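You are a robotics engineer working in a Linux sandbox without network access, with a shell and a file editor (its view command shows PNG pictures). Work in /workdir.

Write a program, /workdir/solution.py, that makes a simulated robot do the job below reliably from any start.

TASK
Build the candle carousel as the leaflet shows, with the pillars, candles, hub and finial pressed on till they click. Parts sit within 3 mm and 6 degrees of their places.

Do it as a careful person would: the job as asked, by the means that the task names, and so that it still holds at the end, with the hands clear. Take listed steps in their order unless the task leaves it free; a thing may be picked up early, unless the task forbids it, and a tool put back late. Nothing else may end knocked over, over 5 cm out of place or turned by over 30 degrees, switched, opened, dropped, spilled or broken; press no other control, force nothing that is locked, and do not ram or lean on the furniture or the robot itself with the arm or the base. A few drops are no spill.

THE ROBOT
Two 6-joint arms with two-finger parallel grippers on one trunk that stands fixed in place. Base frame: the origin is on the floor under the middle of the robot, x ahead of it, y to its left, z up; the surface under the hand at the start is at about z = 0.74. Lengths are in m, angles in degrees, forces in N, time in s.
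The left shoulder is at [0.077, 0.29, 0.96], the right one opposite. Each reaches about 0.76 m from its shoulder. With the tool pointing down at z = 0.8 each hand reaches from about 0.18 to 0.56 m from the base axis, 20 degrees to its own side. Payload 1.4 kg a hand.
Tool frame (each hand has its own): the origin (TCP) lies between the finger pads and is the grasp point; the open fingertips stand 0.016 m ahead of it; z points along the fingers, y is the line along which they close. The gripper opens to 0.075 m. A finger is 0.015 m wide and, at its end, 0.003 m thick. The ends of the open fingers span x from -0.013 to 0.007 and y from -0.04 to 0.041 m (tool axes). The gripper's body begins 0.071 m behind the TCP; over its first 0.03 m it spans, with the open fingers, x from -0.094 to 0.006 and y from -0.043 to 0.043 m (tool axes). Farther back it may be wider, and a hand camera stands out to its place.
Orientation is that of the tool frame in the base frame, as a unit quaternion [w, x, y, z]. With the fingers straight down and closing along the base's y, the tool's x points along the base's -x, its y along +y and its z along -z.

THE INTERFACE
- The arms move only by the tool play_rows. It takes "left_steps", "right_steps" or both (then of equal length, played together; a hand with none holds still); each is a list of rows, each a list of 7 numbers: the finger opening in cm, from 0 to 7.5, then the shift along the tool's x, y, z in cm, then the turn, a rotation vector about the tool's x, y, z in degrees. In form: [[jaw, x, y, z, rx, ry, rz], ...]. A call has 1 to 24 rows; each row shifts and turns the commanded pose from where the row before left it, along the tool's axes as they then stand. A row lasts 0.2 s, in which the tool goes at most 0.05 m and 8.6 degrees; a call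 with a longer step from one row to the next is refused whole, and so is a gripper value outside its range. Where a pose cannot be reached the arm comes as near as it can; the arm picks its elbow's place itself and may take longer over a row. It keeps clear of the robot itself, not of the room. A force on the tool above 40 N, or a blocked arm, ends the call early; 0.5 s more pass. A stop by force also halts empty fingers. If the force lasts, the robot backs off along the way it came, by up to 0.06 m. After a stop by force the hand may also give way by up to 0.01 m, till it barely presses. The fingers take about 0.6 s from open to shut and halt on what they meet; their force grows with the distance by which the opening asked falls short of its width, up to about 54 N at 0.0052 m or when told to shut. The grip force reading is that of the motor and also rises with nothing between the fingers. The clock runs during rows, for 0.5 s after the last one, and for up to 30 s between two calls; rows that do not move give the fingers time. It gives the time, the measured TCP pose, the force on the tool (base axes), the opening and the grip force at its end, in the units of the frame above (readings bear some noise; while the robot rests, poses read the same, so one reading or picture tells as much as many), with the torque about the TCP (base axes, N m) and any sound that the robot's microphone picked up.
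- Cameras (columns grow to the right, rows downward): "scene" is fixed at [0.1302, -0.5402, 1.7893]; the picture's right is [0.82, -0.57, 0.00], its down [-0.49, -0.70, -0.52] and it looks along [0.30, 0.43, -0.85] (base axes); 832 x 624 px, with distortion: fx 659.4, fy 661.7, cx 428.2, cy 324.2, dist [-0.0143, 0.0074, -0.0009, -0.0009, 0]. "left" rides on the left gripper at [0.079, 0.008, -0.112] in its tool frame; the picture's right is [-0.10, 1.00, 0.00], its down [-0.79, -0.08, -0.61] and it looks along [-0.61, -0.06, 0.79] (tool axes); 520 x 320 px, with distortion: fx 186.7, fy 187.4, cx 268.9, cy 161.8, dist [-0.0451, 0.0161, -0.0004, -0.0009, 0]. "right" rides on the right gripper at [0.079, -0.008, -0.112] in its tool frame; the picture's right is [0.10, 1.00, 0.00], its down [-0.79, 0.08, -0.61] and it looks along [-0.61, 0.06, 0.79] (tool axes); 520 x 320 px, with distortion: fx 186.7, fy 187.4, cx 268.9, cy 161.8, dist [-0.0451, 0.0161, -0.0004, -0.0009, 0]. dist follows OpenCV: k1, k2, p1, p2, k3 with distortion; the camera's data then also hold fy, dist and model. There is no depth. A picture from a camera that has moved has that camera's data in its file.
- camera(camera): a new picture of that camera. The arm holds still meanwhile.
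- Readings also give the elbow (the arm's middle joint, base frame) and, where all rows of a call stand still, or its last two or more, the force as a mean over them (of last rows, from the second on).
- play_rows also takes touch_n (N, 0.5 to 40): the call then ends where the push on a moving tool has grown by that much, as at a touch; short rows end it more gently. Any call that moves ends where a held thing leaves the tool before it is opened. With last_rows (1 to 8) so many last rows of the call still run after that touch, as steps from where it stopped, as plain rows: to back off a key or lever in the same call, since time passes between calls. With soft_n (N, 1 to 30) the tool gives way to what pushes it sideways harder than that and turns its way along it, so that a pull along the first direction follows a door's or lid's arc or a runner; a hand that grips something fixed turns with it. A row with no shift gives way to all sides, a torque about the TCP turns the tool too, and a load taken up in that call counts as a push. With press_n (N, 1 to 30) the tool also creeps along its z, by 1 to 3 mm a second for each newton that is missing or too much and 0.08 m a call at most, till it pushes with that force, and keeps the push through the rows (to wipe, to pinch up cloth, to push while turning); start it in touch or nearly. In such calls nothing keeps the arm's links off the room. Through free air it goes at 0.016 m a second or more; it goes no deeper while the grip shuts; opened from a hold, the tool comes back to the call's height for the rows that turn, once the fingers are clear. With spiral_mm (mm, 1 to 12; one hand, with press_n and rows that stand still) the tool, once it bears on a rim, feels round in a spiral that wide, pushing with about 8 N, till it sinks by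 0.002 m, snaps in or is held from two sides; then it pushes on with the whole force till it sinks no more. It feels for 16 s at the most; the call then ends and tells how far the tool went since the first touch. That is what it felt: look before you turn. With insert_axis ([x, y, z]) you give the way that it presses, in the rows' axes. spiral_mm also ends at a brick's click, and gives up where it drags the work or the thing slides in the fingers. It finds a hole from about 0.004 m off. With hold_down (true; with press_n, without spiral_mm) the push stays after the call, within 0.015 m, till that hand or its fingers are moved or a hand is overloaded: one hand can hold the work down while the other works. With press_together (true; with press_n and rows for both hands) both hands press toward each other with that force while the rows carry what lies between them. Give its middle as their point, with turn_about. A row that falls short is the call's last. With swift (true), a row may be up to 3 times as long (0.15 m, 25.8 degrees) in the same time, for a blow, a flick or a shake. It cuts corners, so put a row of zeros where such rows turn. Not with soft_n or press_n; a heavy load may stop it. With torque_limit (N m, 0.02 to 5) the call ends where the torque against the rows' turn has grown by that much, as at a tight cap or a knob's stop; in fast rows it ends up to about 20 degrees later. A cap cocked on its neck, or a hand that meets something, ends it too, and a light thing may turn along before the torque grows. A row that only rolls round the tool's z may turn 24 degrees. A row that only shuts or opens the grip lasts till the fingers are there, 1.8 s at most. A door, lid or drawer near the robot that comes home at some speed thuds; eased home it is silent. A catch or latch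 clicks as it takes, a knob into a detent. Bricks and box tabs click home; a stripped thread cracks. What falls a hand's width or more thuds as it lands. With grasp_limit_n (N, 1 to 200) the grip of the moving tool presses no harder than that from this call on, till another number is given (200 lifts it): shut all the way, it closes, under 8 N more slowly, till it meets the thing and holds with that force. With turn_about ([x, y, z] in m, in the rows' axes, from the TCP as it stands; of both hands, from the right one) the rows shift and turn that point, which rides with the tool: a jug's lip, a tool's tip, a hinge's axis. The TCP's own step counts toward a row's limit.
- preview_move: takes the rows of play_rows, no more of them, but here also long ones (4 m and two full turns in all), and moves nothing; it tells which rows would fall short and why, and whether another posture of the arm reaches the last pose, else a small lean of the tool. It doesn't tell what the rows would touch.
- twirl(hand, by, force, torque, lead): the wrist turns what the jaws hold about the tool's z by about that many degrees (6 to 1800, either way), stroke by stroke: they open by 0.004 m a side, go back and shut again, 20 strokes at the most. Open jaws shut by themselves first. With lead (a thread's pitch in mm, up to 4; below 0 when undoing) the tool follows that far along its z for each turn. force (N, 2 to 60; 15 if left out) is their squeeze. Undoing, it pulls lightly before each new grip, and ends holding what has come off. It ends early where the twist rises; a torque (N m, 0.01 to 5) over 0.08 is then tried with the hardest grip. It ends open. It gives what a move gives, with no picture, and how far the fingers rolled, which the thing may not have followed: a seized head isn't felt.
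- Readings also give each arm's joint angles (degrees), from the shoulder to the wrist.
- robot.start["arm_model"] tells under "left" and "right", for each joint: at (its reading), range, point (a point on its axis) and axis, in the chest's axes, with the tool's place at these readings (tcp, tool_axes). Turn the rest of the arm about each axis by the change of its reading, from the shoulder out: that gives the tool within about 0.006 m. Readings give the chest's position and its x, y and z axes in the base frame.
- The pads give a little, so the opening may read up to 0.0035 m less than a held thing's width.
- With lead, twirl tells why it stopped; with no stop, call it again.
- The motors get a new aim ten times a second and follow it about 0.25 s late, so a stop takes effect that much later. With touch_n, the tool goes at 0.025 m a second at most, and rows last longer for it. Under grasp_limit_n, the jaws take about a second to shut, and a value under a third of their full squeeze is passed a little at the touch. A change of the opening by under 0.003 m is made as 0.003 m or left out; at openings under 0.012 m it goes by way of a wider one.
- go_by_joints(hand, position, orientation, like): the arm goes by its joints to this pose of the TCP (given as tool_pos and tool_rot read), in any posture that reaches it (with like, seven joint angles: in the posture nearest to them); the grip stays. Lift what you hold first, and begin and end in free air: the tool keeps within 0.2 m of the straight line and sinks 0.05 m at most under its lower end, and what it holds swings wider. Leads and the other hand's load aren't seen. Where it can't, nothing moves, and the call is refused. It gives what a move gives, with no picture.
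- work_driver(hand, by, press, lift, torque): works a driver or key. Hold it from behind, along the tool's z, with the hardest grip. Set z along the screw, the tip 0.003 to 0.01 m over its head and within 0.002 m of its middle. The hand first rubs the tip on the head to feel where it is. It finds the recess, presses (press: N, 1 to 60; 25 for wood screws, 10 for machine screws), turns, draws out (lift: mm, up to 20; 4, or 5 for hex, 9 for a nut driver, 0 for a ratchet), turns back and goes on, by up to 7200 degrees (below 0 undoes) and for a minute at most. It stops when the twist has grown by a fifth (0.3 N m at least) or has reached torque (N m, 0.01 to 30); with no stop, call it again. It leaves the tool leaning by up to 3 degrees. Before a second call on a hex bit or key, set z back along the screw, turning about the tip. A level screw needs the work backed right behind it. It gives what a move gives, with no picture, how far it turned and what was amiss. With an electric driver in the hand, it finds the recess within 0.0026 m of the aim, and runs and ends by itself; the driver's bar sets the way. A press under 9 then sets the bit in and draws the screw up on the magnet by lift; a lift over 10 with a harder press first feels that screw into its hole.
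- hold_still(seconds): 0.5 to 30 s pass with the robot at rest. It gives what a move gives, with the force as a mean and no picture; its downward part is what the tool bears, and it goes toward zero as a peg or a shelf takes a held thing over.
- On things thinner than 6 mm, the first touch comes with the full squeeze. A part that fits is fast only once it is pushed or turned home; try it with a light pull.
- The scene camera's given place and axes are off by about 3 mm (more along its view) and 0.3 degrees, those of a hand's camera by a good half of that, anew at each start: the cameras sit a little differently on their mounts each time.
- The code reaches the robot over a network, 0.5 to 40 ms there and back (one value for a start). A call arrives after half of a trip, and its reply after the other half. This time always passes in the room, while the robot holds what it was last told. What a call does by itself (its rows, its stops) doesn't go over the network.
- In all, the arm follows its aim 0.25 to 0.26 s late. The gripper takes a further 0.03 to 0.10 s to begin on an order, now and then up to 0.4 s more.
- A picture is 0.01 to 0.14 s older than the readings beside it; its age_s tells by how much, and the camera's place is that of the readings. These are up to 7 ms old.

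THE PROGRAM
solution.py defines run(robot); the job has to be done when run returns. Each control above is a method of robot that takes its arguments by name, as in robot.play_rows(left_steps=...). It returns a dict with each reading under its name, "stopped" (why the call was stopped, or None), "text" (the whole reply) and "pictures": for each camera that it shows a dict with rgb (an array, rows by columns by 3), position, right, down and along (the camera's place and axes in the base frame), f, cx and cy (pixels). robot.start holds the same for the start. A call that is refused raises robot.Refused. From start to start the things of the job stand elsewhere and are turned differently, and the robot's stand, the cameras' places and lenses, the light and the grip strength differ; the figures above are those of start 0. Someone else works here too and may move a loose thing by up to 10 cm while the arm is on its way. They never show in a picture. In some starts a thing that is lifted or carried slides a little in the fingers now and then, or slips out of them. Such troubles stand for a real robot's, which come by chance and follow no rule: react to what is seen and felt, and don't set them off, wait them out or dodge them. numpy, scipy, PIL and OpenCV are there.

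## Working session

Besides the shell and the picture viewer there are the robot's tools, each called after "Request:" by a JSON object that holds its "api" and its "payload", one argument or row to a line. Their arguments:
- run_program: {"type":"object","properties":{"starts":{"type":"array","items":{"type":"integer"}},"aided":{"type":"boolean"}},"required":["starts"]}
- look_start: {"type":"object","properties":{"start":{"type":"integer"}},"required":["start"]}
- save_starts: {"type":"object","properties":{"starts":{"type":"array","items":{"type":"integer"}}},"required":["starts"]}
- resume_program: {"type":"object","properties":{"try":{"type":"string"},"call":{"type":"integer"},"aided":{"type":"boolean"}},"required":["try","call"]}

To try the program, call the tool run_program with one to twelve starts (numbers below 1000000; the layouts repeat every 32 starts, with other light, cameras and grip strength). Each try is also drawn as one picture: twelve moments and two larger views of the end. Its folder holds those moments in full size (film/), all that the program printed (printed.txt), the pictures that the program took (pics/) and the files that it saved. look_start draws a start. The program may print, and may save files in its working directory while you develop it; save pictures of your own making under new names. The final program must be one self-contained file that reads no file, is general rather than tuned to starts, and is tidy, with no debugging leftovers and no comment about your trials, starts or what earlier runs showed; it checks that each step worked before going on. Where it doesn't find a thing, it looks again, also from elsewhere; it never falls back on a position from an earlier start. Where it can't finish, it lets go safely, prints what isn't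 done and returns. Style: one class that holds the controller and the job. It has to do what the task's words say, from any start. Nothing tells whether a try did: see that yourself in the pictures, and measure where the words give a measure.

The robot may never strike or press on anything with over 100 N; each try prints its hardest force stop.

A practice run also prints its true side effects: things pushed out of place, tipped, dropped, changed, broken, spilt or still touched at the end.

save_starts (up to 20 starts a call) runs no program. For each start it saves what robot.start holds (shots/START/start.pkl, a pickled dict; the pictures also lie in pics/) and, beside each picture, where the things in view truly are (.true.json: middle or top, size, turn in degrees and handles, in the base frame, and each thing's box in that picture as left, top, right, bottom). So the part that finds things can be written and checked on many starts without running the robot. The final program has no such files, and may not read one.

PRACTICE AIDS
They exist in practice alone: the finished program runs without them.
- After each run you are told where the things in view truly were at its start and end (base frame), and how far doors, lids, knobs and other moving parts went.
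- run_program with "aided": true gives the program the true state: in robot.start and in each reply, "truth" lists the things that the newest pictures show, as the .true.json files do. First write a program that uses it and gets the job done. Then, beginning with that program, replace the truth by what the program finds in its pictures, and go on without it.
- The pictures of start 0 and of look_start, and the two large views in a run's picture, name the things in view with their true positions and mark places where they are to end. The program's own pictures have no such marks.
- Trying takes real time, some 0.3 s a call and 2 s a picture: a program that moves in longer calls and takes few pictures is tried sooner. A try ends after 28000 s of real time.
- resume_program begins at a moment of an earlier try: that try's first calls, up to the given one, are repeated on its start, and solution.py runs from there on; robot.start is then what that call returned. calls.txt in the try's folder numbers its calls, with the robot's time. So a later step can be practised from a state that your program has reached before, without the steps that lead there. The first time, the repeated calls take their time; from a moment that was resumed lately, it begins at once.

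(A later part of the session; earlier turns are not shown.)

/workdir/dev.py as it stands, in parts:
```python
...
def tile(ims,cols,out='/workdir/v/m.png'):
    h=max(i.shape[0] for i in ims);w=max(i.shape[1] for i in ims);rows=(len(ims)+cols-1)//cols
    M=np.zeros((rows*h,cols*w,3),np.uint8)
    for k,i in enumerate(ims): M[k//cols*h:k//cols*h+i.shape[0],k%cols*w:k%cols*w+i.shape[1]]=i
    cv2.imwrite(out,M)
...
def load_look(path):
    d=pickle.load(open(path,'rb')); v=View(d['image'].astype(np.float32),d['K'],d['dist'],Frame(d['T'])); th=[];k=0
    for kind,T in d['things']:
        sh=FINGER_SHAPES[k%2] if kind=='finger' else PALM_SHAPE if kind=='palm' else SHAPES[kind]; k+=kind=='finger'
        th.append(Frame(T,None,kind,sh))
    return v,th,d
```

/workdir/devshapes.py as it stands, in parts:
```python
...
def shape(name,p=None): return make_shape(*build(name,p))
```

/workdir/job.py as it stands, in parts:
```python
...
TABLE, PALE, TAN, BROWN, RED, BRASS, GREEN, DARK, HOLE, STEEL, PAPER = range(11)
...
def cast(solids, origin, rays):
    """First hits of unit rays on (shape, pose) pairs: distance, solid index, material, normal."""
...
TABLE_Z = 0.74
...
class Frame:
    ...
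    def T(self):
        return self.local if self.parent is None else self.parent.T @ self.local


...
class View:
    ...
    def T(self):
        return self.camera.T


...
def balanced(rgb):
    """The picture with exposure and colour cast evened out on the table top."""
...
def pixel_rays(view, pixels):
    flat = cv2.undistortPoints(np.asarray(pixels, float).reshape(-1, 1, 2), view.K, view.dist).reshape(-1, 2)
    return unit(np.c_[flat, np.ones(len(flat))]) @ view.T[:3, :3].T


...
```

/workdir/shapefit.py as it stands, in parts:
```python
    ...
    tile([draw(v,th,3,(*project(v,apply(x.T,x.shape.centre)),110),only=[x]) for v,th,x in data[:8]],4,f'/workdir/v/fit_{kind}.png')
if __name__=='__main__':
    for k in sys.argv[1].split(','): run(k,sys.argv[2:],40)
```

Request:
{"api": "run_program", "payload": {
  "starts": [0,1,2,3,6,10,13,14,21,22],
  "aided": true
}}

```text
start 0: the program ran to its end; ended at 33 s after 17 calls; force stops 0; side effects: none; picture: runs/034_start0/film.png
truly, at the start (base frame, m): carousel base middle [0.504, 0.101, 0.756], turned -93.0 degrees; turntable middle [0.311, -0.35, 0.83], turned -70.0 degrees; fir tree middle [0.485, -0.121, 0.771], turned -172.0 degrees; fir tree middle [0.272, 0.006, 0.771], turned 43.0 degrees; fir tree middle [0.299, -0.045, 0.771], turned -175.0 degrees; three-armed yoke middle [0.622, -0.37, 0.752], turned -167.0 degrees; vane middle [0.405, 0.566, 0.747], turned 64.0 degrees; vane middle [0.381, 0.321, 0.752], turned 61.0 degrees; vane middle [0.593, 0.293, 0.747], turned 10.0 degrees; vane middle [0.642, 0.541, 0.747], turned -177.0 degrees; vane middle [0.54, 0.39, 0.767], turned 0.0 degrees; vane middle [0.705, 0.375, 0.747], turned -95.0 degrees; pillar middle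 [0.428, -0.088, 0.825], turned -92.0 degrees; candle middle [0.373, -0.086, 0.783], turned -92.0 degrees; pillar middle [0.426, -0.14, 0.825], turned -92.0 degrees; candle middle [0.371, -0.138, 0.783], turned -92.0 degrees
truly, at the end (base frame, m): carousel base middle [0.504, 0.101, 0.756], turned -93.0 degrees; turntable middle [0.311, -0.35, 0.83], turned -70.0 degrees; fir tree middle [0.485, -0.121, 0.771], turned -172.0 degrees; fir tree middle [0.272, 0.006, 0.771], turned 43.0 degrees; fir tree middle [0.299, -0.045, 0.771], turned -175.0 degrees; three-armed yoke middle [0.622, -0.37, 0.752], turned -167.0 degrees; vane middle [0.405, 0.566, 0.747], turned 64.0 degrees; vane middle [0.381, 0.321, 0.752], turned 61.0 degrees; vane middle [0.593, 0.293, 0.747], turned 10.0 degrees; vane middle [0.642, 0.541, 0.747], turned -177.0 degrees; vane middle [0.54, 0.39, 0.767], turned 0.0 degrees; vane middle [0.705, 0.375, 0.747], turned -95.0 degrees; pillar middle [0.428, -0.088, 0.825], turned -92.0 degrees; candle middle [0.373, -0.086, 0.783], turned -92.0 degrees; pillar middle [0.426, -0.14, 0.825], turned -92.0 degrees; candle middle [0.371, -0.138, 0.783], turned -92.0 degrees

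start 1: the program ran to its end; ended at 32 s after 17 calls; force stops 0; side effects: none; picture: runs/034_start1/film.png
truly, at the start (base frame, m): carousel base middle [0.461, 0.112, 0.756], turned -83.0 degrees; turntable middle [0.363, -0.421, 0.83], turned 88.0 degrees; fir tree middle [0.464, -0.14, 0.771], turned 153.0 degrees; fir tree middle [0.223, -0.295, 0.771], turned 89.0 degrees; fir tree middle [0.376, -0.248, 0.751], turned -176.0 degrees; three-armed yoke middle [0.627, -0.281, 0.752], turned 162.0 degrees; vane middle [0.299, 0.591, 0.747], turned -157.0 degrees; vane middle [0.34, 0.39, 0.767], turned 0.0 degrees; vane middle [0.201, 0.334, 0.747], turned -81.0 degrees; vane middle [0.575, 0.588, 0.747], turned 144.0 degrees; vane middle [0.601, 0.389, 0.747], turned 17.0 degrees; vane middle [0.49, 0.315, 0.767], turned 0.0 degrees; pillar middle [0.386, -0.059, 0.825], turned -88.0 degrees; candle middle [0.331, -0.06, 0.783], turned -88.0 degrees; pillar middle [0.387, -0.111, 0.825], turned -88.0 degrees; candle middle [0.332, -0.112, 0.783], turned -88.0 degrees
truly, at the end (base frame, m): carousel base middle [0.461, 0.112, 0.756], turned -83.0 degrees; turntable middle [0.363, -0.421, 0.83], turned 88.0 degrees; fir tree middle [0.464, -0.14, 0.771], turned 153.0 degrees; fir tree middle [0.223, -0.295, 0.771], turned 89.0 degrees; fir tree middle [0.376, -0.248, 0.751], turned -176.0 degrees; three-armed yoke middle [0.627, -0.281, 0.752], turned 162.0 degrees; vane middle [0.229, 0.642, 0.747], turned -89.0 degrees; vane middle [0.34, 0.39, 0.767], turned 0.0 degrees; vane middle [0.195, 0.334, 0.744], turned -74.0 degrees; vane middle [0.583, 0.674, 0.747], turned -148.0 degrees; vane middle [0.601, 0.389, 0.747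], turned 17.0 degrees; vane middle [0.49, 0.315, 0.767], turned 0.0 degrees; pillar middle [0.386, -0.059, 0.825], turned -88.0 degrees; candle middle [0.331, -0.06, 0.783], turned -88.0 degrees; pillar middle [0.387, -0.111, 0.825], turned -88.0 degrees; candle middle [0.332, -0.112, 0.783], turned -88.0 degrees

start 2: the program ran to its end; ended at 33 s after 17 calls; force stops 0; side effects: none; picture: runs/034_start2/film.png
truly, at the start (base frame, m): carousel base middle [0.484, 0.085, 0.756], turned -93.0 degrees; turntable middle [0.371, -0.399, 0.83], turned 169.0 degrees; fir tree middle [0.481, -0.083, 0.771], turned -109.0 degrees; fir tree middle [0.296, -0.286, 0.771], turned 3.0 degrees; fir tree middle [0.267, -0.195, 0.771], turned 130.0 degrees; three-armed yoke middle [0.623, -0.345, 0.752], turned -58.0 degrees; vane middle [0.365, 0.554, 0.747], turned -17.0 degrees; vane middle [0.371, 0.385, 0.767], turned -3.0 degrees; vane middle [0.367, 0.31, 0.767], turned -3.0 degrees; vane middle [0.598, 0.54, 0.747], turned 75.0 degrees; vane middle [0.601, 0.296, 0.747], turned -146.0 degrees; vane middle [0.59, 0.387, 0.747], turned -134.0 degrees; pillar middle [0.423, -0.078, 0.825], turned -90.0 degrees; candle middle [0.368, -0.078, 0.783], turned -90.0 degrees; pillar middle [0.423, -0.13, 0.825], turned -90.0 degrees; candle middle [0.368, -0.13, 0.783], turned -90.0 degrees
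truly, at the end (base frame, m): carousel base middle [0.484, 0.085, 0.756], turned -93.0 degrees; turntable middle [0.371, -0.399, 0.83], turned 169.0 degrees; fir tree middle [0.481, -0.083, 0.771], turned -109.0 degrees; fir tree middle [0.296, -0.286, 0.771], turned 3.0 degrees; fir tree middle [0.267, -0.195, 0.771], turned 130.0 degrees; three-armed yoke middle [0.623, -0.345, 0.752], turned -58.0 degrees; vane middle [0.361, 0.515, 0.747], turned 12.0 degrees; vane middle [0.371, 0.385, 0.767], turned -3.0 degrees; vane middle [0.367, 0.31, 0.767], turned -3.0 degrees; vane middle [0.598, 0.54, 0.747], turned 75.0 degrees; vane middle [0.579, 0.32, 0.747], turned -121.0 degrees; vane middle [0.59, 0.387, 0.747], turned -134.0 degrees; pillar middle [0.423, -0.078, 0.825], turned -90.0 degrees; candle middle [0.368, -0.078, 0.783], turned -90.0 degrees; pillar middle [0.423, -0.13, 0.825], turned -90.0 degrees; candle middle [0.368, -0.13, 0.783], turned -90.0 degrees

start 3: the program ran to its end; ended at 33 s after 17 calls; force stops 0; side effects: none; picture: runs/034_start3/film.png
truly, at the start (base frame, m): carousel base middle [0.561, 0.004, 0.756], turned -88.0 degrees; turntable middle [0.413, -0.47, 0.83], turned 81.0 degrees; fir tree middle [0.56, -0.161, 0.771], turned 166.0 degrees; fir tree middle [0.619, -0.203, 0.771], turned -131.0 degrees; fir tree middle [0.311, -0.231, 0.771], turned -164.0 degrees; three-armed yoke middle [0.668, -0.379, 0.752], turned -84.0 degrees; vane middle [0.446, 0.421, 0.751], turned 84.0 degrees; vane middle [0.345, 0.231, 0.747], turned 107.0 degrees; vane middle [0.44, 0.215, 0.767], turned 0.0 degrees; vane middle [0.59, 0.365, 0.767], turned 0.0 degrees; vane middle [0.712, 0.232, 0.747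], turned 56.0 degrees; vane middle [0.718, 0.464, 0.747], turned 130.0 degrees; pillar middle [0.468, -0.183, 0.825], turned -100.0 degrees; candle middle [0.414, -0.174, 0.783], turned -100.0 degrees; pillar middle [0.46, -0.235, 0.825], turned -100.0 degrees; candle middle [0.406, -0.225, 0.783], turned -100.0 degrees
truly, at the end (base frame, m): carousel base middle [0.561, 0.004, 0.756], turned -88.0 degrees; turntable middle [0.413, -0.47, 0.83], turned 81.0 degrees; fir tree middle [0.56, -0.161, 0.771], turned 166.0 degrees; fir tree middle [0.619, -0.203, 0.771], turned -131.0 degrees; fir tree middle [0.311, -0.231, 0.771], turned -164.0 degrees; three-armed yoke middle [0.668, -0.379, 0.752], turned -84.0 degrees; vane middle [0.446, 0.421, 0.751], turned 84.0 degrees; vane middle [0.345, 0.231, 0.747], turned 107.0 degrees; vane middle [0.44, 0.215, 0.767], turned 0.0 degrees; vane middle [0.59, 0.365, 0.767], turned 0.0 degrees; vane middle [0.801, 0.228, 0.747], turned 126.0 degrees; vane middle [0.718, 0.464, 0.747], turned 130.0 degrees; pillar middle [0.468, -0.183, 0.825], turned -100.0 degrees; candle middle [0.414, -0.174, 0.783], turned -100.0 degrees; pillar middle [0.46, -0.235, 0.825], turned -100.0 degrees; candle middle [0.406, -0.225, 0.783], turned -100.0 degrees

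start 6: the program ran to its end; ended at 32 s after 17 calls; force stops 0; side effects: none; picture: runs/034_start6/film.png
truly, at the start (base frame, m): carousel base middle [0.409, 0.116, 0.756], turned -88.0 degrees; turntable middle [0.249, -0.38, 0.83], turned -160.0 degrees; fir tree middle [0.424, -0.086, 0.771], turned 174.0 degrees; fir tree middle [0.52, -0.143, 0.771], turned -56.0 degrees; fir tree middle [0.212, -0.134, 0.771], turned -46.0 degrees; three-armed yoke middle [0.515, -0.316, 0.752], turned 64.0 degrees; vane middle [0.34, 0.465, 0.767], turned 0.0 degrees; vane middle [0.222, 0.13, 0.747], turned -95.0 degrees; vane middle [0.363, 0.384, 0.755], turned 38.0 degrees; vane middle [0.49, 0.465, 0.767], turned 0.0 degrees; vane middle [0.401, 0.579, 0.747], turned 156.0 degrees; vane middle [0.565, 0.282, 0.747], turned -6.0 degrees; pillar middle [0.373, -0.078, 0.825], turned -90.0 degrees; candle middle [0.318, -0.078, 0.783], turned -90.0 degrees; pillar middle [0.373, -0.13, 0.825], turned -90.0 degrees; candle middle [0.318, -0.13, 0.783], turned -90.0 degrees
truly, at the end (base frame, m): carousel base middle [0.409, 0.116, 0.756], turned -88.0 degrees; turntable middle [0.249, -0.38, 0.83], turned -160.0 degrees; fir tree middle [0.424, -0.086, 0.771], turned 174.0 degrees; fir tree middle [0.52, -0.143, 0.771], turned -56.0 degrees; fir tree middle [0.212, -0.134, 0.771], turned -46.0 degrees; three-armed yoke middle [0.515, -0.316, 0.752], turned 64.0 degrees; vane middle [0.34, 0.465, 0.767], turned 0.0 degrees; vane middle [0.222, 0.13, 0.747], turned -95.0 degrees; vane middle [0.363, 0.384, 0.755], turned 38.0 degrees; vane middle [0.49, 0.465, 0.767], turned 0.0 degrees; vane middle [0.401, 0.579, 0.747], turned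 156.0 degrees; vane middle [0.6, 0.204, 0.747], turned 61.0 degrees; pillar middle [0.373, -0.078, 0.825], turned -90.0 degrees; candle middle [0.318, -0.078, 0.783], turned -90.0 degrees; pillar middle [0.373, -0.13, 0.825], turned -90.0 degrees; candle middle [0.318, -0.13, 0.783], turned -90.0 degrees

start 10: the program ran to its end; ended at 33 s after 17 calls; force stops 0; side effects: none; picture: runs/034_start10/film.png
truly, at the start (base frame, m): carousel base middle [0.423, 0.157, 0.756], turned -85.0 degrees; turntable middle [0.289, -0.372, 0.83], turned -80.0 degrees; fir tree middle [0.263, 0.118, 0.771], turned -148.0 degrees; fir tree middle [0.206, 0.061, 0.771], turned -3.0 degrees; fir tree middle [0.187, -0.107, 0.751], turned -126.0 degrees; three-armed yoke middle [0.567, -0.221, 0.752], turned -109.0 degrees; vane middle [0.529, 0.375, 0.747], turned -94.0 degrees; vane middle [0.34, 0.44, 0.767], turned 0.0 degrees; vane middle [0.299, 0.318, 0.75], turned 5.0 degrees; vane middle [0.384, 0.63, 0.747], turned -69.0 degrees; vane middle [0.237, 0.478, 0.747], turned 101.0 degrees; vane middle [0.553, 0.525, 0.747], turned 11.0 degrees; pillar middle [0.36, -0.025, 0.825], turned -81.0 degrees; candle middle [0.306, -0.034, 0.783], turned -81.0 degrees; pillar middle [0.369, -0.076, 0.825], turned -81.0 degrees; candle middle [0.315, -0.085, 0.783], turned -81.0 degrees
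truly, at the end (base frame, m): carousel base middle [0.423, 0.157, 0.756], turned -85.0 degrees; turntable middle [0.289, -0.372, 0.83], turned -80.0 degrees; fir tree middle [0.263, 0.118, 0.771], turned -148.0 degrees; three-armed yoke middle [0.567, -0.221, 0.752], turned -109.0 degrees; vane middle [0.529, 0.375, 0.747], turned -94.0 degrees; vane middle [0.34, 0.44, 0.767], turned 0.0 degrees; vane middle [0.299, 0.318, 0.75], turned 5.0 degrees; vane middle [0.384, 0.63, 0.747], turned -69.0 degrees; vane middle [0.237, 0.478, 0.747], turned 101.0 degrees; vane middle [0.553, 0.525, 0.747], turned 11.0 degrees; pillar middle [0.36, -0.025, 0.825], turned -81.0 degrees; candle middle [0.306, -0.034, 0.783], turned -81.0 degrees; pillar middle [0.369, -0.076, 0.825], turned -81.0 degrees; candle middle [0.315, -0.085, 0.783], turned -81.0 degrees; pillar middle [0.377, -0.128, 0.825], turned -81.0 degrees; candle middle [0.323, -0.137, 0.783], turned -81.0 degrees

start 13: the program ran to its end; ended at 33 s after 17 calls; force stops 0; side effects: none; picture: runs/034_start13/film.png
truly, at the start (base frame, m): carousel base middle [0.425, 0.042, 0.756], turned -90.0 degrees; turntable middle [0.331, -0.455, 0.83], turned -10.0 degrees; fir tree middle [0.441, -0.329, 0.771], turned -126.0 degrees; fir tree middle [0.444, -0.218, 0.771], turned 25.0 degrees; fir tree middle [0.24, 0.073, 0.771], turned 130.0 degrees; three-armed yoke middle [0.574, -0.23, 0.752], turned 96.0 degrees; vane middle [0.393, 0.505, 0.747], turned 10.0 degrees; vane middle [0.34, 0.34, 0.767], turned 0.0 degrees; vane middle [0.227, 0.329, 0.747], turned 77.0 degrees; vane middle [0.581, 0.507, 0.747], turned 110.0 degrees; vane middle [0.58, 0.318, 0.747], turned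 0.0 degrees; vane middle [0.549, 0.224, 0.747], turned -3.0 degrees; pillar middle [0.35, -0.124, 0.825], turned -84.0 degrees; candle middle [0.296, -0.129, 0.783], turned -84.0 degrees; pillar middle [0.356, -0.176, 0.825], turned -84.0 degrees; candle middle [0.301, -0.181, 0.783], turned -84.0 degrees
truly, at the end (base frame, m): carousel base middle [0.425, 0.042, 0.756], turned -90.0 degrees; turntable middle [0.331, -0.455, 0.83], turned -10.0 degrees; fir tree middle [0.441, -0.329, 0.771], turned -126.0 degrees; fir tree middle [0.444, -0.218, 0.771], turned 25.0 degrees; fir tree middle [0.24, 0.073, 0.771], turned 130.0 degrees; three-armed yoke middle [0.574, -0.23, 0.752], turned 96.0 degrees; vane middle [0.393, 0.505, 0.747], turned 10.0 degrees; vane middle [0.34, 0.34, 0.767], turned 0.0 degrees; vane middle [0.227, 0.329, 0.747], turned 77.0 degrees; vane middle [0.581, 0.507, 0.747], turned 110.0 degrees; vane middle [0.58, 0.318, 0.747], turned 0.0 degrees; vane middle [0.549, 0.224, 0.747], turned -3.0 degrees; pillar middle [0.35, -0.124, 0.825], turned -84.0 degrees; candle middle [0.296, -0.129, 0.783], turned -84.0 degrees; pillar middle [0.356, -0.176, 0.825], turned -84.0 degrees; candle middle [0.301, -0.181, 0.783], turned -84.0 degrees

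start 14: the program ran to its end; ended at 33 s after 17 calls; force stops 0; side effects: none; picture: runs/034_start14/film.png
truly, at the start (base frame, m): carousel base middle [0.44, 0.01, 0.756], turned -97.0 degrees; turntable middle [0.263, -0.421, 0.83], turned -94.0 degrees; fir tree middle [0.58, -0.206, 0.771], turned 12.0 degrees; fir tree middle [0.521, -0.218, 0.771], turned -1.0 degrees; fir tree middle [0.448, -0.452, 0.771], turned -40.0 degrees; three-armed yoke middle [0.624, -0.359, 0.752], turned -126.0 degrees; vane middle [0.387, 0.406, 0.751], turned 97.0 degrees; vane middle [0.376, 0.244, 0.762], turned 93.0 degrees; vane middle [0.569, 0.472, 0.747], turned 44.0 degrees; vane middle [0.716, 0.387, 0.747], turned 157.0 degrees; vane middle [0.556, 0.279, 0.767], turned -1.0 degrees; vane middle [0.555, 0.204, 0.767], turned -1.0 degrees; pillar middle [0.457, -0.195, 0.825], turned -107.0 degrees; candle middle [0.404, -0.179, 0.783], turned -107.0 degrees; pillar middle [0.442, -0.245, 0.825], turned -107.0 degrees; candle middle [0.389, -0.229, 0.783], turned -107.0 degrees
truly, at the end (base frame, m): carousel base middle [0.44, 0.01, 0.756], turned -97.0 degrees; turntable middle [0.263, -0.421, 0.83], turned -94.0 degrees; fir tree middle [0.58, -0.206, 0.771], turned 12.0 degrees; fir tree middle [0.521, -0.218, 0.771], turned -1.0 degrees; fir tree middle [0.448, -0.452, 0.771], turned -40.0 degrees; three-armed yoke middle [0.624, -0.359, 0.752], turned -126.0 degrees; vane middle [0.387, 0.406, 0.751], turned 97.0 degrees; vane middle [0.376, 0.244, 0.762], turned 93.0 degrees; vane middle [0.569, 0.472, 0.747], turned 44.0 degrees; vane middle [0.706, 0.473, 0.747], turned -136.0 degrees; vane middle [0.556, 0.279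, 0.767], turned -1.0 degrees; vane middle [0.555, 0.204, 0.767], turned -1.0 degrees; pillar middle [0.457, -0.195, 0.825], turned -107.0 degrees; candle middle [0.404, -0.179, 0.783], turned -107.0 degrees; pillar middle [0.442, -0.245, 0.825], turned -107.0 degrees; candle middle [0.389, -0.229, 0.783], turned -107.0 degrees

start 21: the program ran to its end; ended at 33 s after 17 calls; force stops 0; side effects: none; picture: runs/034_start21/film.png
truly, at the start (base frame, m): carousel base middle [0.378, 0.0, 0.756], turned -90.0 degrees; turntable middle [0.246, -0.523, 0.838], turned 24.0 degrees; fir tree middle [0.195, -0.278, 0.759], turned 72.0 degrees; fir tree middle [0.189, -0.378, 0.751], turned 86.0 degrees; fir tree middle [0.261, -0.331, 0.763], turned -77.0 degrees; three-armed yoke middle [0.547, -0.331, 0.752], turned 71.0 degrees; vane middle [0.398, 0.523, 0.747], turned 134.0 degrees; vane middle [0.307, 0.284, 0.767], turned -5.0 degrees; vane middle [0.301, 0.209, 0.767], turned -5.0 degrees; vane middle [0.527, 0.357, 0.747], turned -68.0 degrees; vane middle [0.574, 0.073, 0.747], turned -118.0 degrees; vane middle [0.19, 0.241, 0.747], turned -96.0 degrees; pillar middle [0.341, -0.168, 0.825], turned -85.0 degrees; candle middle [0.286, -0.172, 0.783], turned -85.0 degrees; pillar middle [0.345, -0.22, 0.825], turned -85.0 degrees; candle middle [0.29, -0.224, 0.783], turned -85.0 degrees
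truly, at the end (base frame, m): carousel base middle [0.378, 0.0, 0.756], turned -90.0 degrees; turntable middle [0.246, -0.523, 0.838], turned 24.0 degrees; fir tree middle [0.195, -0.278, 0.759], turned 72.0 degrees; fir tree middle [0.189, -0.378, 0.751], turned 86.0 degrees; fir tree middle [0.261, -0.331, 0.763], turned -77.0 degrees; three-armed yoke middle [0.547, -0.331, 0.752], turned 71.0 degrees; vane middle [0.421, 0.607, 0.747], turned -158.0 degrees; vane middle [0.307, 0.284, 0.767], turned -5.0 degrees; vane middle [0.301, 0.209, 0.767], turned -5.0 degrees; vane middle [0.527, 0.357, 0.747], turned -68.0 degrees; vane middle [0.574, 0.073, 0.747], turned -118.0 degrees; vane middle [0.19, 0.241, 0.747], turned -96.0 degrees; pillar middle [0.341, -0.168, 0.825], turned -85.0 degrees; candle middle [0.286, -0.172, 0.783], turned -85.0 degrees; pillar middle [0.345, -0.22, 0.825], turned -85.0 degrees; candle middle [0.29, -0.224, 0.783], turned -85.0 degrees

start 22: the program ran to its end; ended at 32 s after 17 calls; force stops 0; side effects: none; picture: runs/034_start22/film.png
truly, at the start (base frame, m): carousel base middle [0.478, 0.035, 0.756], turned 2.0 degrees; turntable middle [0.323, -0.527, 0.838], turned -78.0 degrees; fir tree middle [0.52, -0.222, 0.771], turned -143.0 degrees; fir tree middle [0.231, -0.012, 0.771], turned 20.0 degrees; fir tree middle [0.372, -0.124, 0.771], turned -133.0 degrees; three-armed yoke middle [0.645, -0.361, 0.752], turned -167.0 degrees; vane middle [0.371, 0.43, 0.751], turned 71.0 degrees; vane middle [0.367, 0.336, 0.767], turned -15.0 degrees; vane middle [0.305, 0.193, 0.757], turned 85.0 degrees; vane middle [0.602, 0.338, 0.747], turned -29.0 degrees; vane middle [0.254, 0.242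, 0.747], turned 113.0 degrees; vane middle [0.586, 0.22, 0.747], turned 4.0 degrees; pillar middle [0.407, -0.202, 0.825], turned -95.0 degrees; candle middle [0.352, -0.197, 0.783], turned -95.0 degrees; pillar middle [0.402, -0.254, 0.825], turned -95.0 degrees; candle middle [0.348, -0.249, 0.783], turned -95.0 degrees
truly, at the end (base frame, m): carousel base middle [0.478, 0.035, 0.756], turned 2.0 degrees; turntable middle [0.323, -0.527, 0.838], turned -78.0 degrees; fir tree middle [0.52, -0.222, 0.771], turned -143.0 degrees; fir tree middle [0.372, -0.124, 0.771], turned -133.0 degrees; three-armed yoke middle [0.645, -0.361, 0.752], turned -167.0 degrees; vane middle [0.371, 0.43, 0.751], turned 71.0 degrees; vane middle [0.367, 0.336, 0.767], turned -15.0 degrees; vane middle [0.305, 0.193, 0.757], turned 85.0 degrees; vane middle [0.602, 0.338, 0.747], turned -29.0 degrees; vane middle [0.261, 0.246, 0.747], turned 119.0 degrees; vane middle [0.594, 0.187, 0.747], turned 30.0 degrees; pillar middle [0.407, -0.202, 0.825], turned -95.0 degrees; candle middle [0.352, -0.197, 0.783], turned -95.0 degrees; pillar middle [0.402, -0.254, 0.825], turned -95.0 degrees; candle middle [0.348, -0.249, 0.783], turned -95.0 degrees; pillar middle [0.397, -0.305, 0.825], turned -95.0 degrees
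```

```bash
cd /workdir; python3 - <<'EOF'
from dev import *
ims=[]
for n in (1,3,10,14,21,22):
    D=pickle.load(open(f'data/{n}.pkl','rb')); im=np.clip(balanced(D['shots'][0][2]['rgb']),0,255).astype(np.uint8)[...,::-1].copy(); cv2.putText(im,str(n),(5,20),0,.7,(0,255,255),2); ims.append(cv2.resize(im,None,fx=.85,fy=.85,interpolation=cv2.INTER_AREA))
tile(ims,2)
EOF
```

```text
(no output)
```

View /workdir/v/m.png

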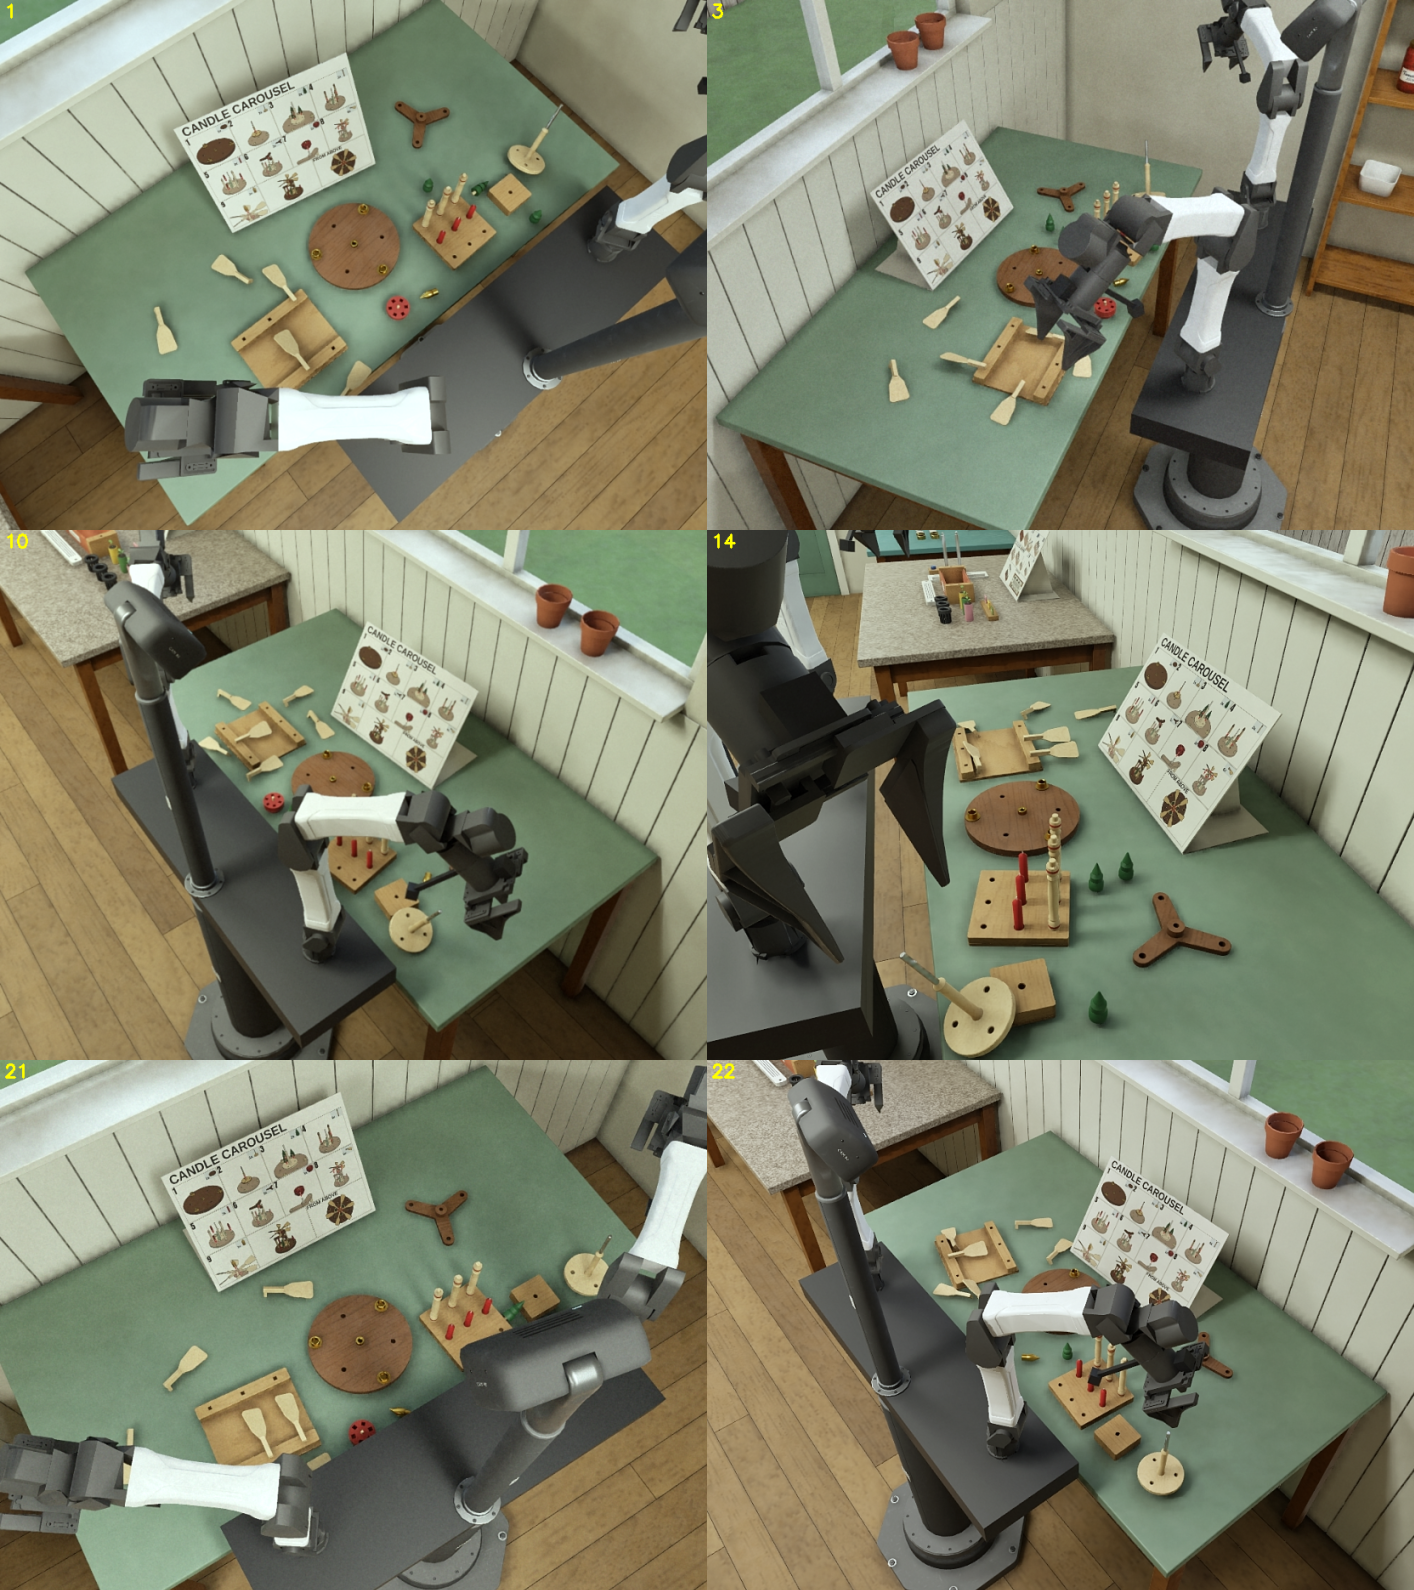

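```bash
cd /workdir && cat > colours.py <<'EOF'
from dev import *
import glob
NAMES='TABLE PALE TAN BROWN RED BRASS GREEN DARK HOLE STEEL PAPER'.split()
def labelled(v,th,step=3):
    h,w=v.image.shape[:2]; px=np.stack(np.meshgrid(np.arange(1,w,step),np.arange(1,h,step)),-1); rays=pixel_rays(v,px.reshape(-1,2)); eye=v.T[:3,3]
    d,own,mat,nrm=cast([(t.shape,t.T) for t in th if t.kind!='leaflet'],eye,rays)
    g=eye+rays*((TABLE_Z-eye[2])/np.minimum(rays[:,2],-1e-6))[:,None]
    mat=np.where((own<0)&~((g[:,0]>.25)&(g[:,0]<.68)&(abs(g[:,1])<.5)),-1,mat).reshape(px.shape[:2])
    ok=(cv2.erode(mat.astype(np.float32),np.ones((3,3)))==cv2.dilate(mat.astype(np.float32),np.ones((3,3))))&(mat>=0)
    return cv2.blur(v.image,(3,3))[px[...,1],px[...,0]][ok],mat[ok],nrm.reshape(*px.shape[:2],3)[ok][:,2]
def report(items):
    C,M,U=[],[],[]
    for v,th in items:
        c,m,u=labelled(v,th,2 if v.image.shape[0]>400 else 3)
        k=np.concatenate([np.random.permutation(np.flatnonzero(m==j))[:150] for j in range(11)]); C.append(c[k]);M.append(m[k]);U.append(u[k])
    C,M,U=map(np.concatenate,(C,M,U)); C=np.log(C+8); F=np.c_[C[:,0]-C[:,1],C[:,1]-C[:,2],C[:,1]]
    np.set_printoptions(precision=2)
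    im=np.zeros((600,1200,3),np.uint8)
    for j in range(11):
        for name,sel in(('up',U>.7),('side',U<=.7)):
            f=F[(M==j)&sel]
            if len(f)>30: q=np.percentile(f,[16,50,84],axis=0); print(NAMES[j],name,len(f),q[1],(q[2]-q[0])/2)
    cols=np.array([(0,255,0),(255,255,255),(0,160,255),(255,0,255),(0,0,255),(0,255,255),(0,120,0),(100,100,100),(60,60,60),(255,100,0),(255,200,200)])
    for f,m in zip(F,M):
        x=int(np.clip(170+f[0]*260,0,599)); im[int(np.clip(500-f[1]*300,0,599)),x]=cols[m]; im[int(np.clip(600-(f[2]-2.5)*190,0,599)),600+x]=cols[m]
    cv2.imwrite('v/m.png',im)
if __name__=='__main__':
    report(load_look(f)[:2] for r in (16,23,27,32,33) for f in sorted(glob.glob(f'runs/{r:03d}_*/looks/*.pkl')))
EOF
python3 colours.py
```

```text
TABLE up 19121 [-0.18  0.2   4.99] [0.02 0.02 0.15]
PALE up 7441 [0.05 0.29 5.29] [0.03 0.03 0.16]
PALE side 9899 [0.13 0.44 4.81] [0.05 0.09 0.34]
TAN up 12752 [0.16 0.42 5.03] [0.03 0.04 0.15]
TAN side 3532 [0.21 0.54 4.37] [0.03 0.06 0.34]
BROWN up 13376 [0.27 0.36 4.58] [0.04 0.05 0.2 ]
BROWN side 3991 [0.33 0.51 4.05] [0.05 0.07 0.31]
RED up 1441 [0.52 0.12 4.73] [0.21 0.07 0.28]
RED side 8359 [1.05 0.22 3.73] [0.2  0.05 0.28]
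BRASS up 694 [0.31 0.96 4.45] [0.12 0.27 0.37]
BRASS side 2301 [0.38 1.15 4.19] [0.14 0.2  0.31]
GREEN side 5114 [-0.44  0.53  4.25] [0.1  0.1  0.32]
DARK up 375 [-0.02  0.1   4.31] [0.03 0.06 0.6 ]
DARK side 19125 [-0.01  0.14  3.81] [0.05 0.11 0.74]
HOLE up 411 [0.93 0.22 3.2 ] [0.51 0.25 0.86]
STEEL side 907 [0.01 0.18 4.49] [0.04 0.06 0.28]
```

View /workdir/v/m.png

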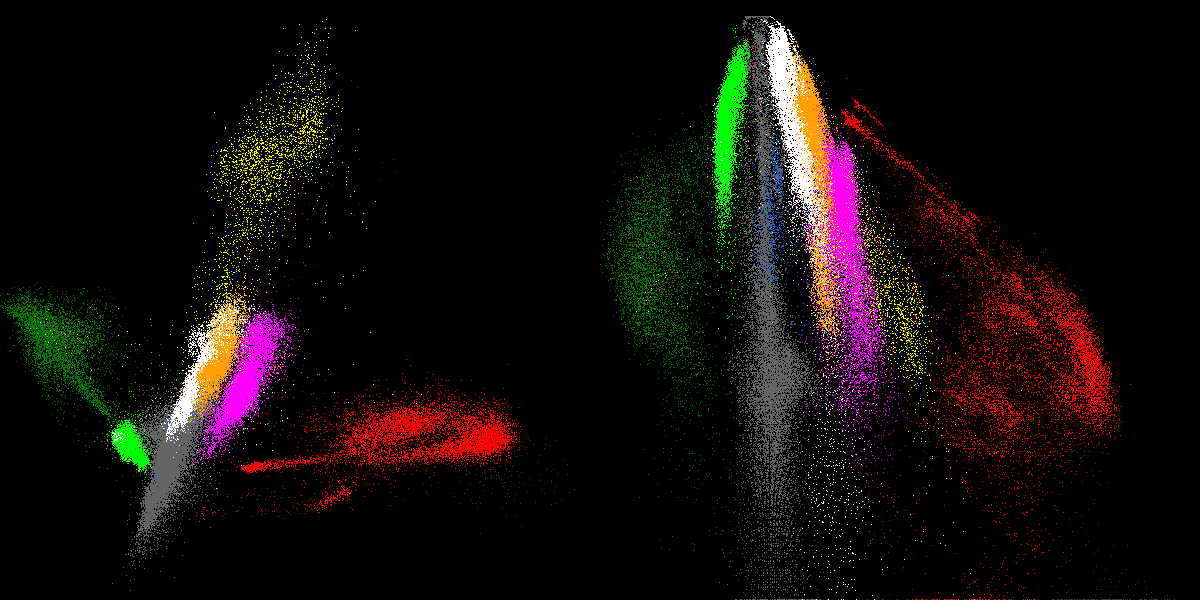

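```bash
cd /workdir; ls; wc -l src/*
```

```text
__pycache__
build.py
calib0.pkl
calib1.pkl
colours.py
data
dev.py
devshapes.py
exp.py
explib.py
job.py
kin.py
mock.py
mont.py
old
params.json
pics
play.pkl
probe.pkl
prof.py
rect.py
runs
shapefit.py
shots
show.py
solution.py
src
start0
t3.py
t4.py
t5.py
t6.py
t_k.py
v
world0.pkl
      0 src/__pycache__
     91 src/a2_kinematics.py
    107 src/a_geometry.py
     52 src/b2_parts.py
    158 src/b_shapes.py
    116 src/c_camera.py
    140 src/d_fit.py
     77 src/e2_grips.py
    137 src/e_body.py
    229 src/f_control.py
     21 src/h_plan.py
    126 src/i_job.py
   1254 total
```

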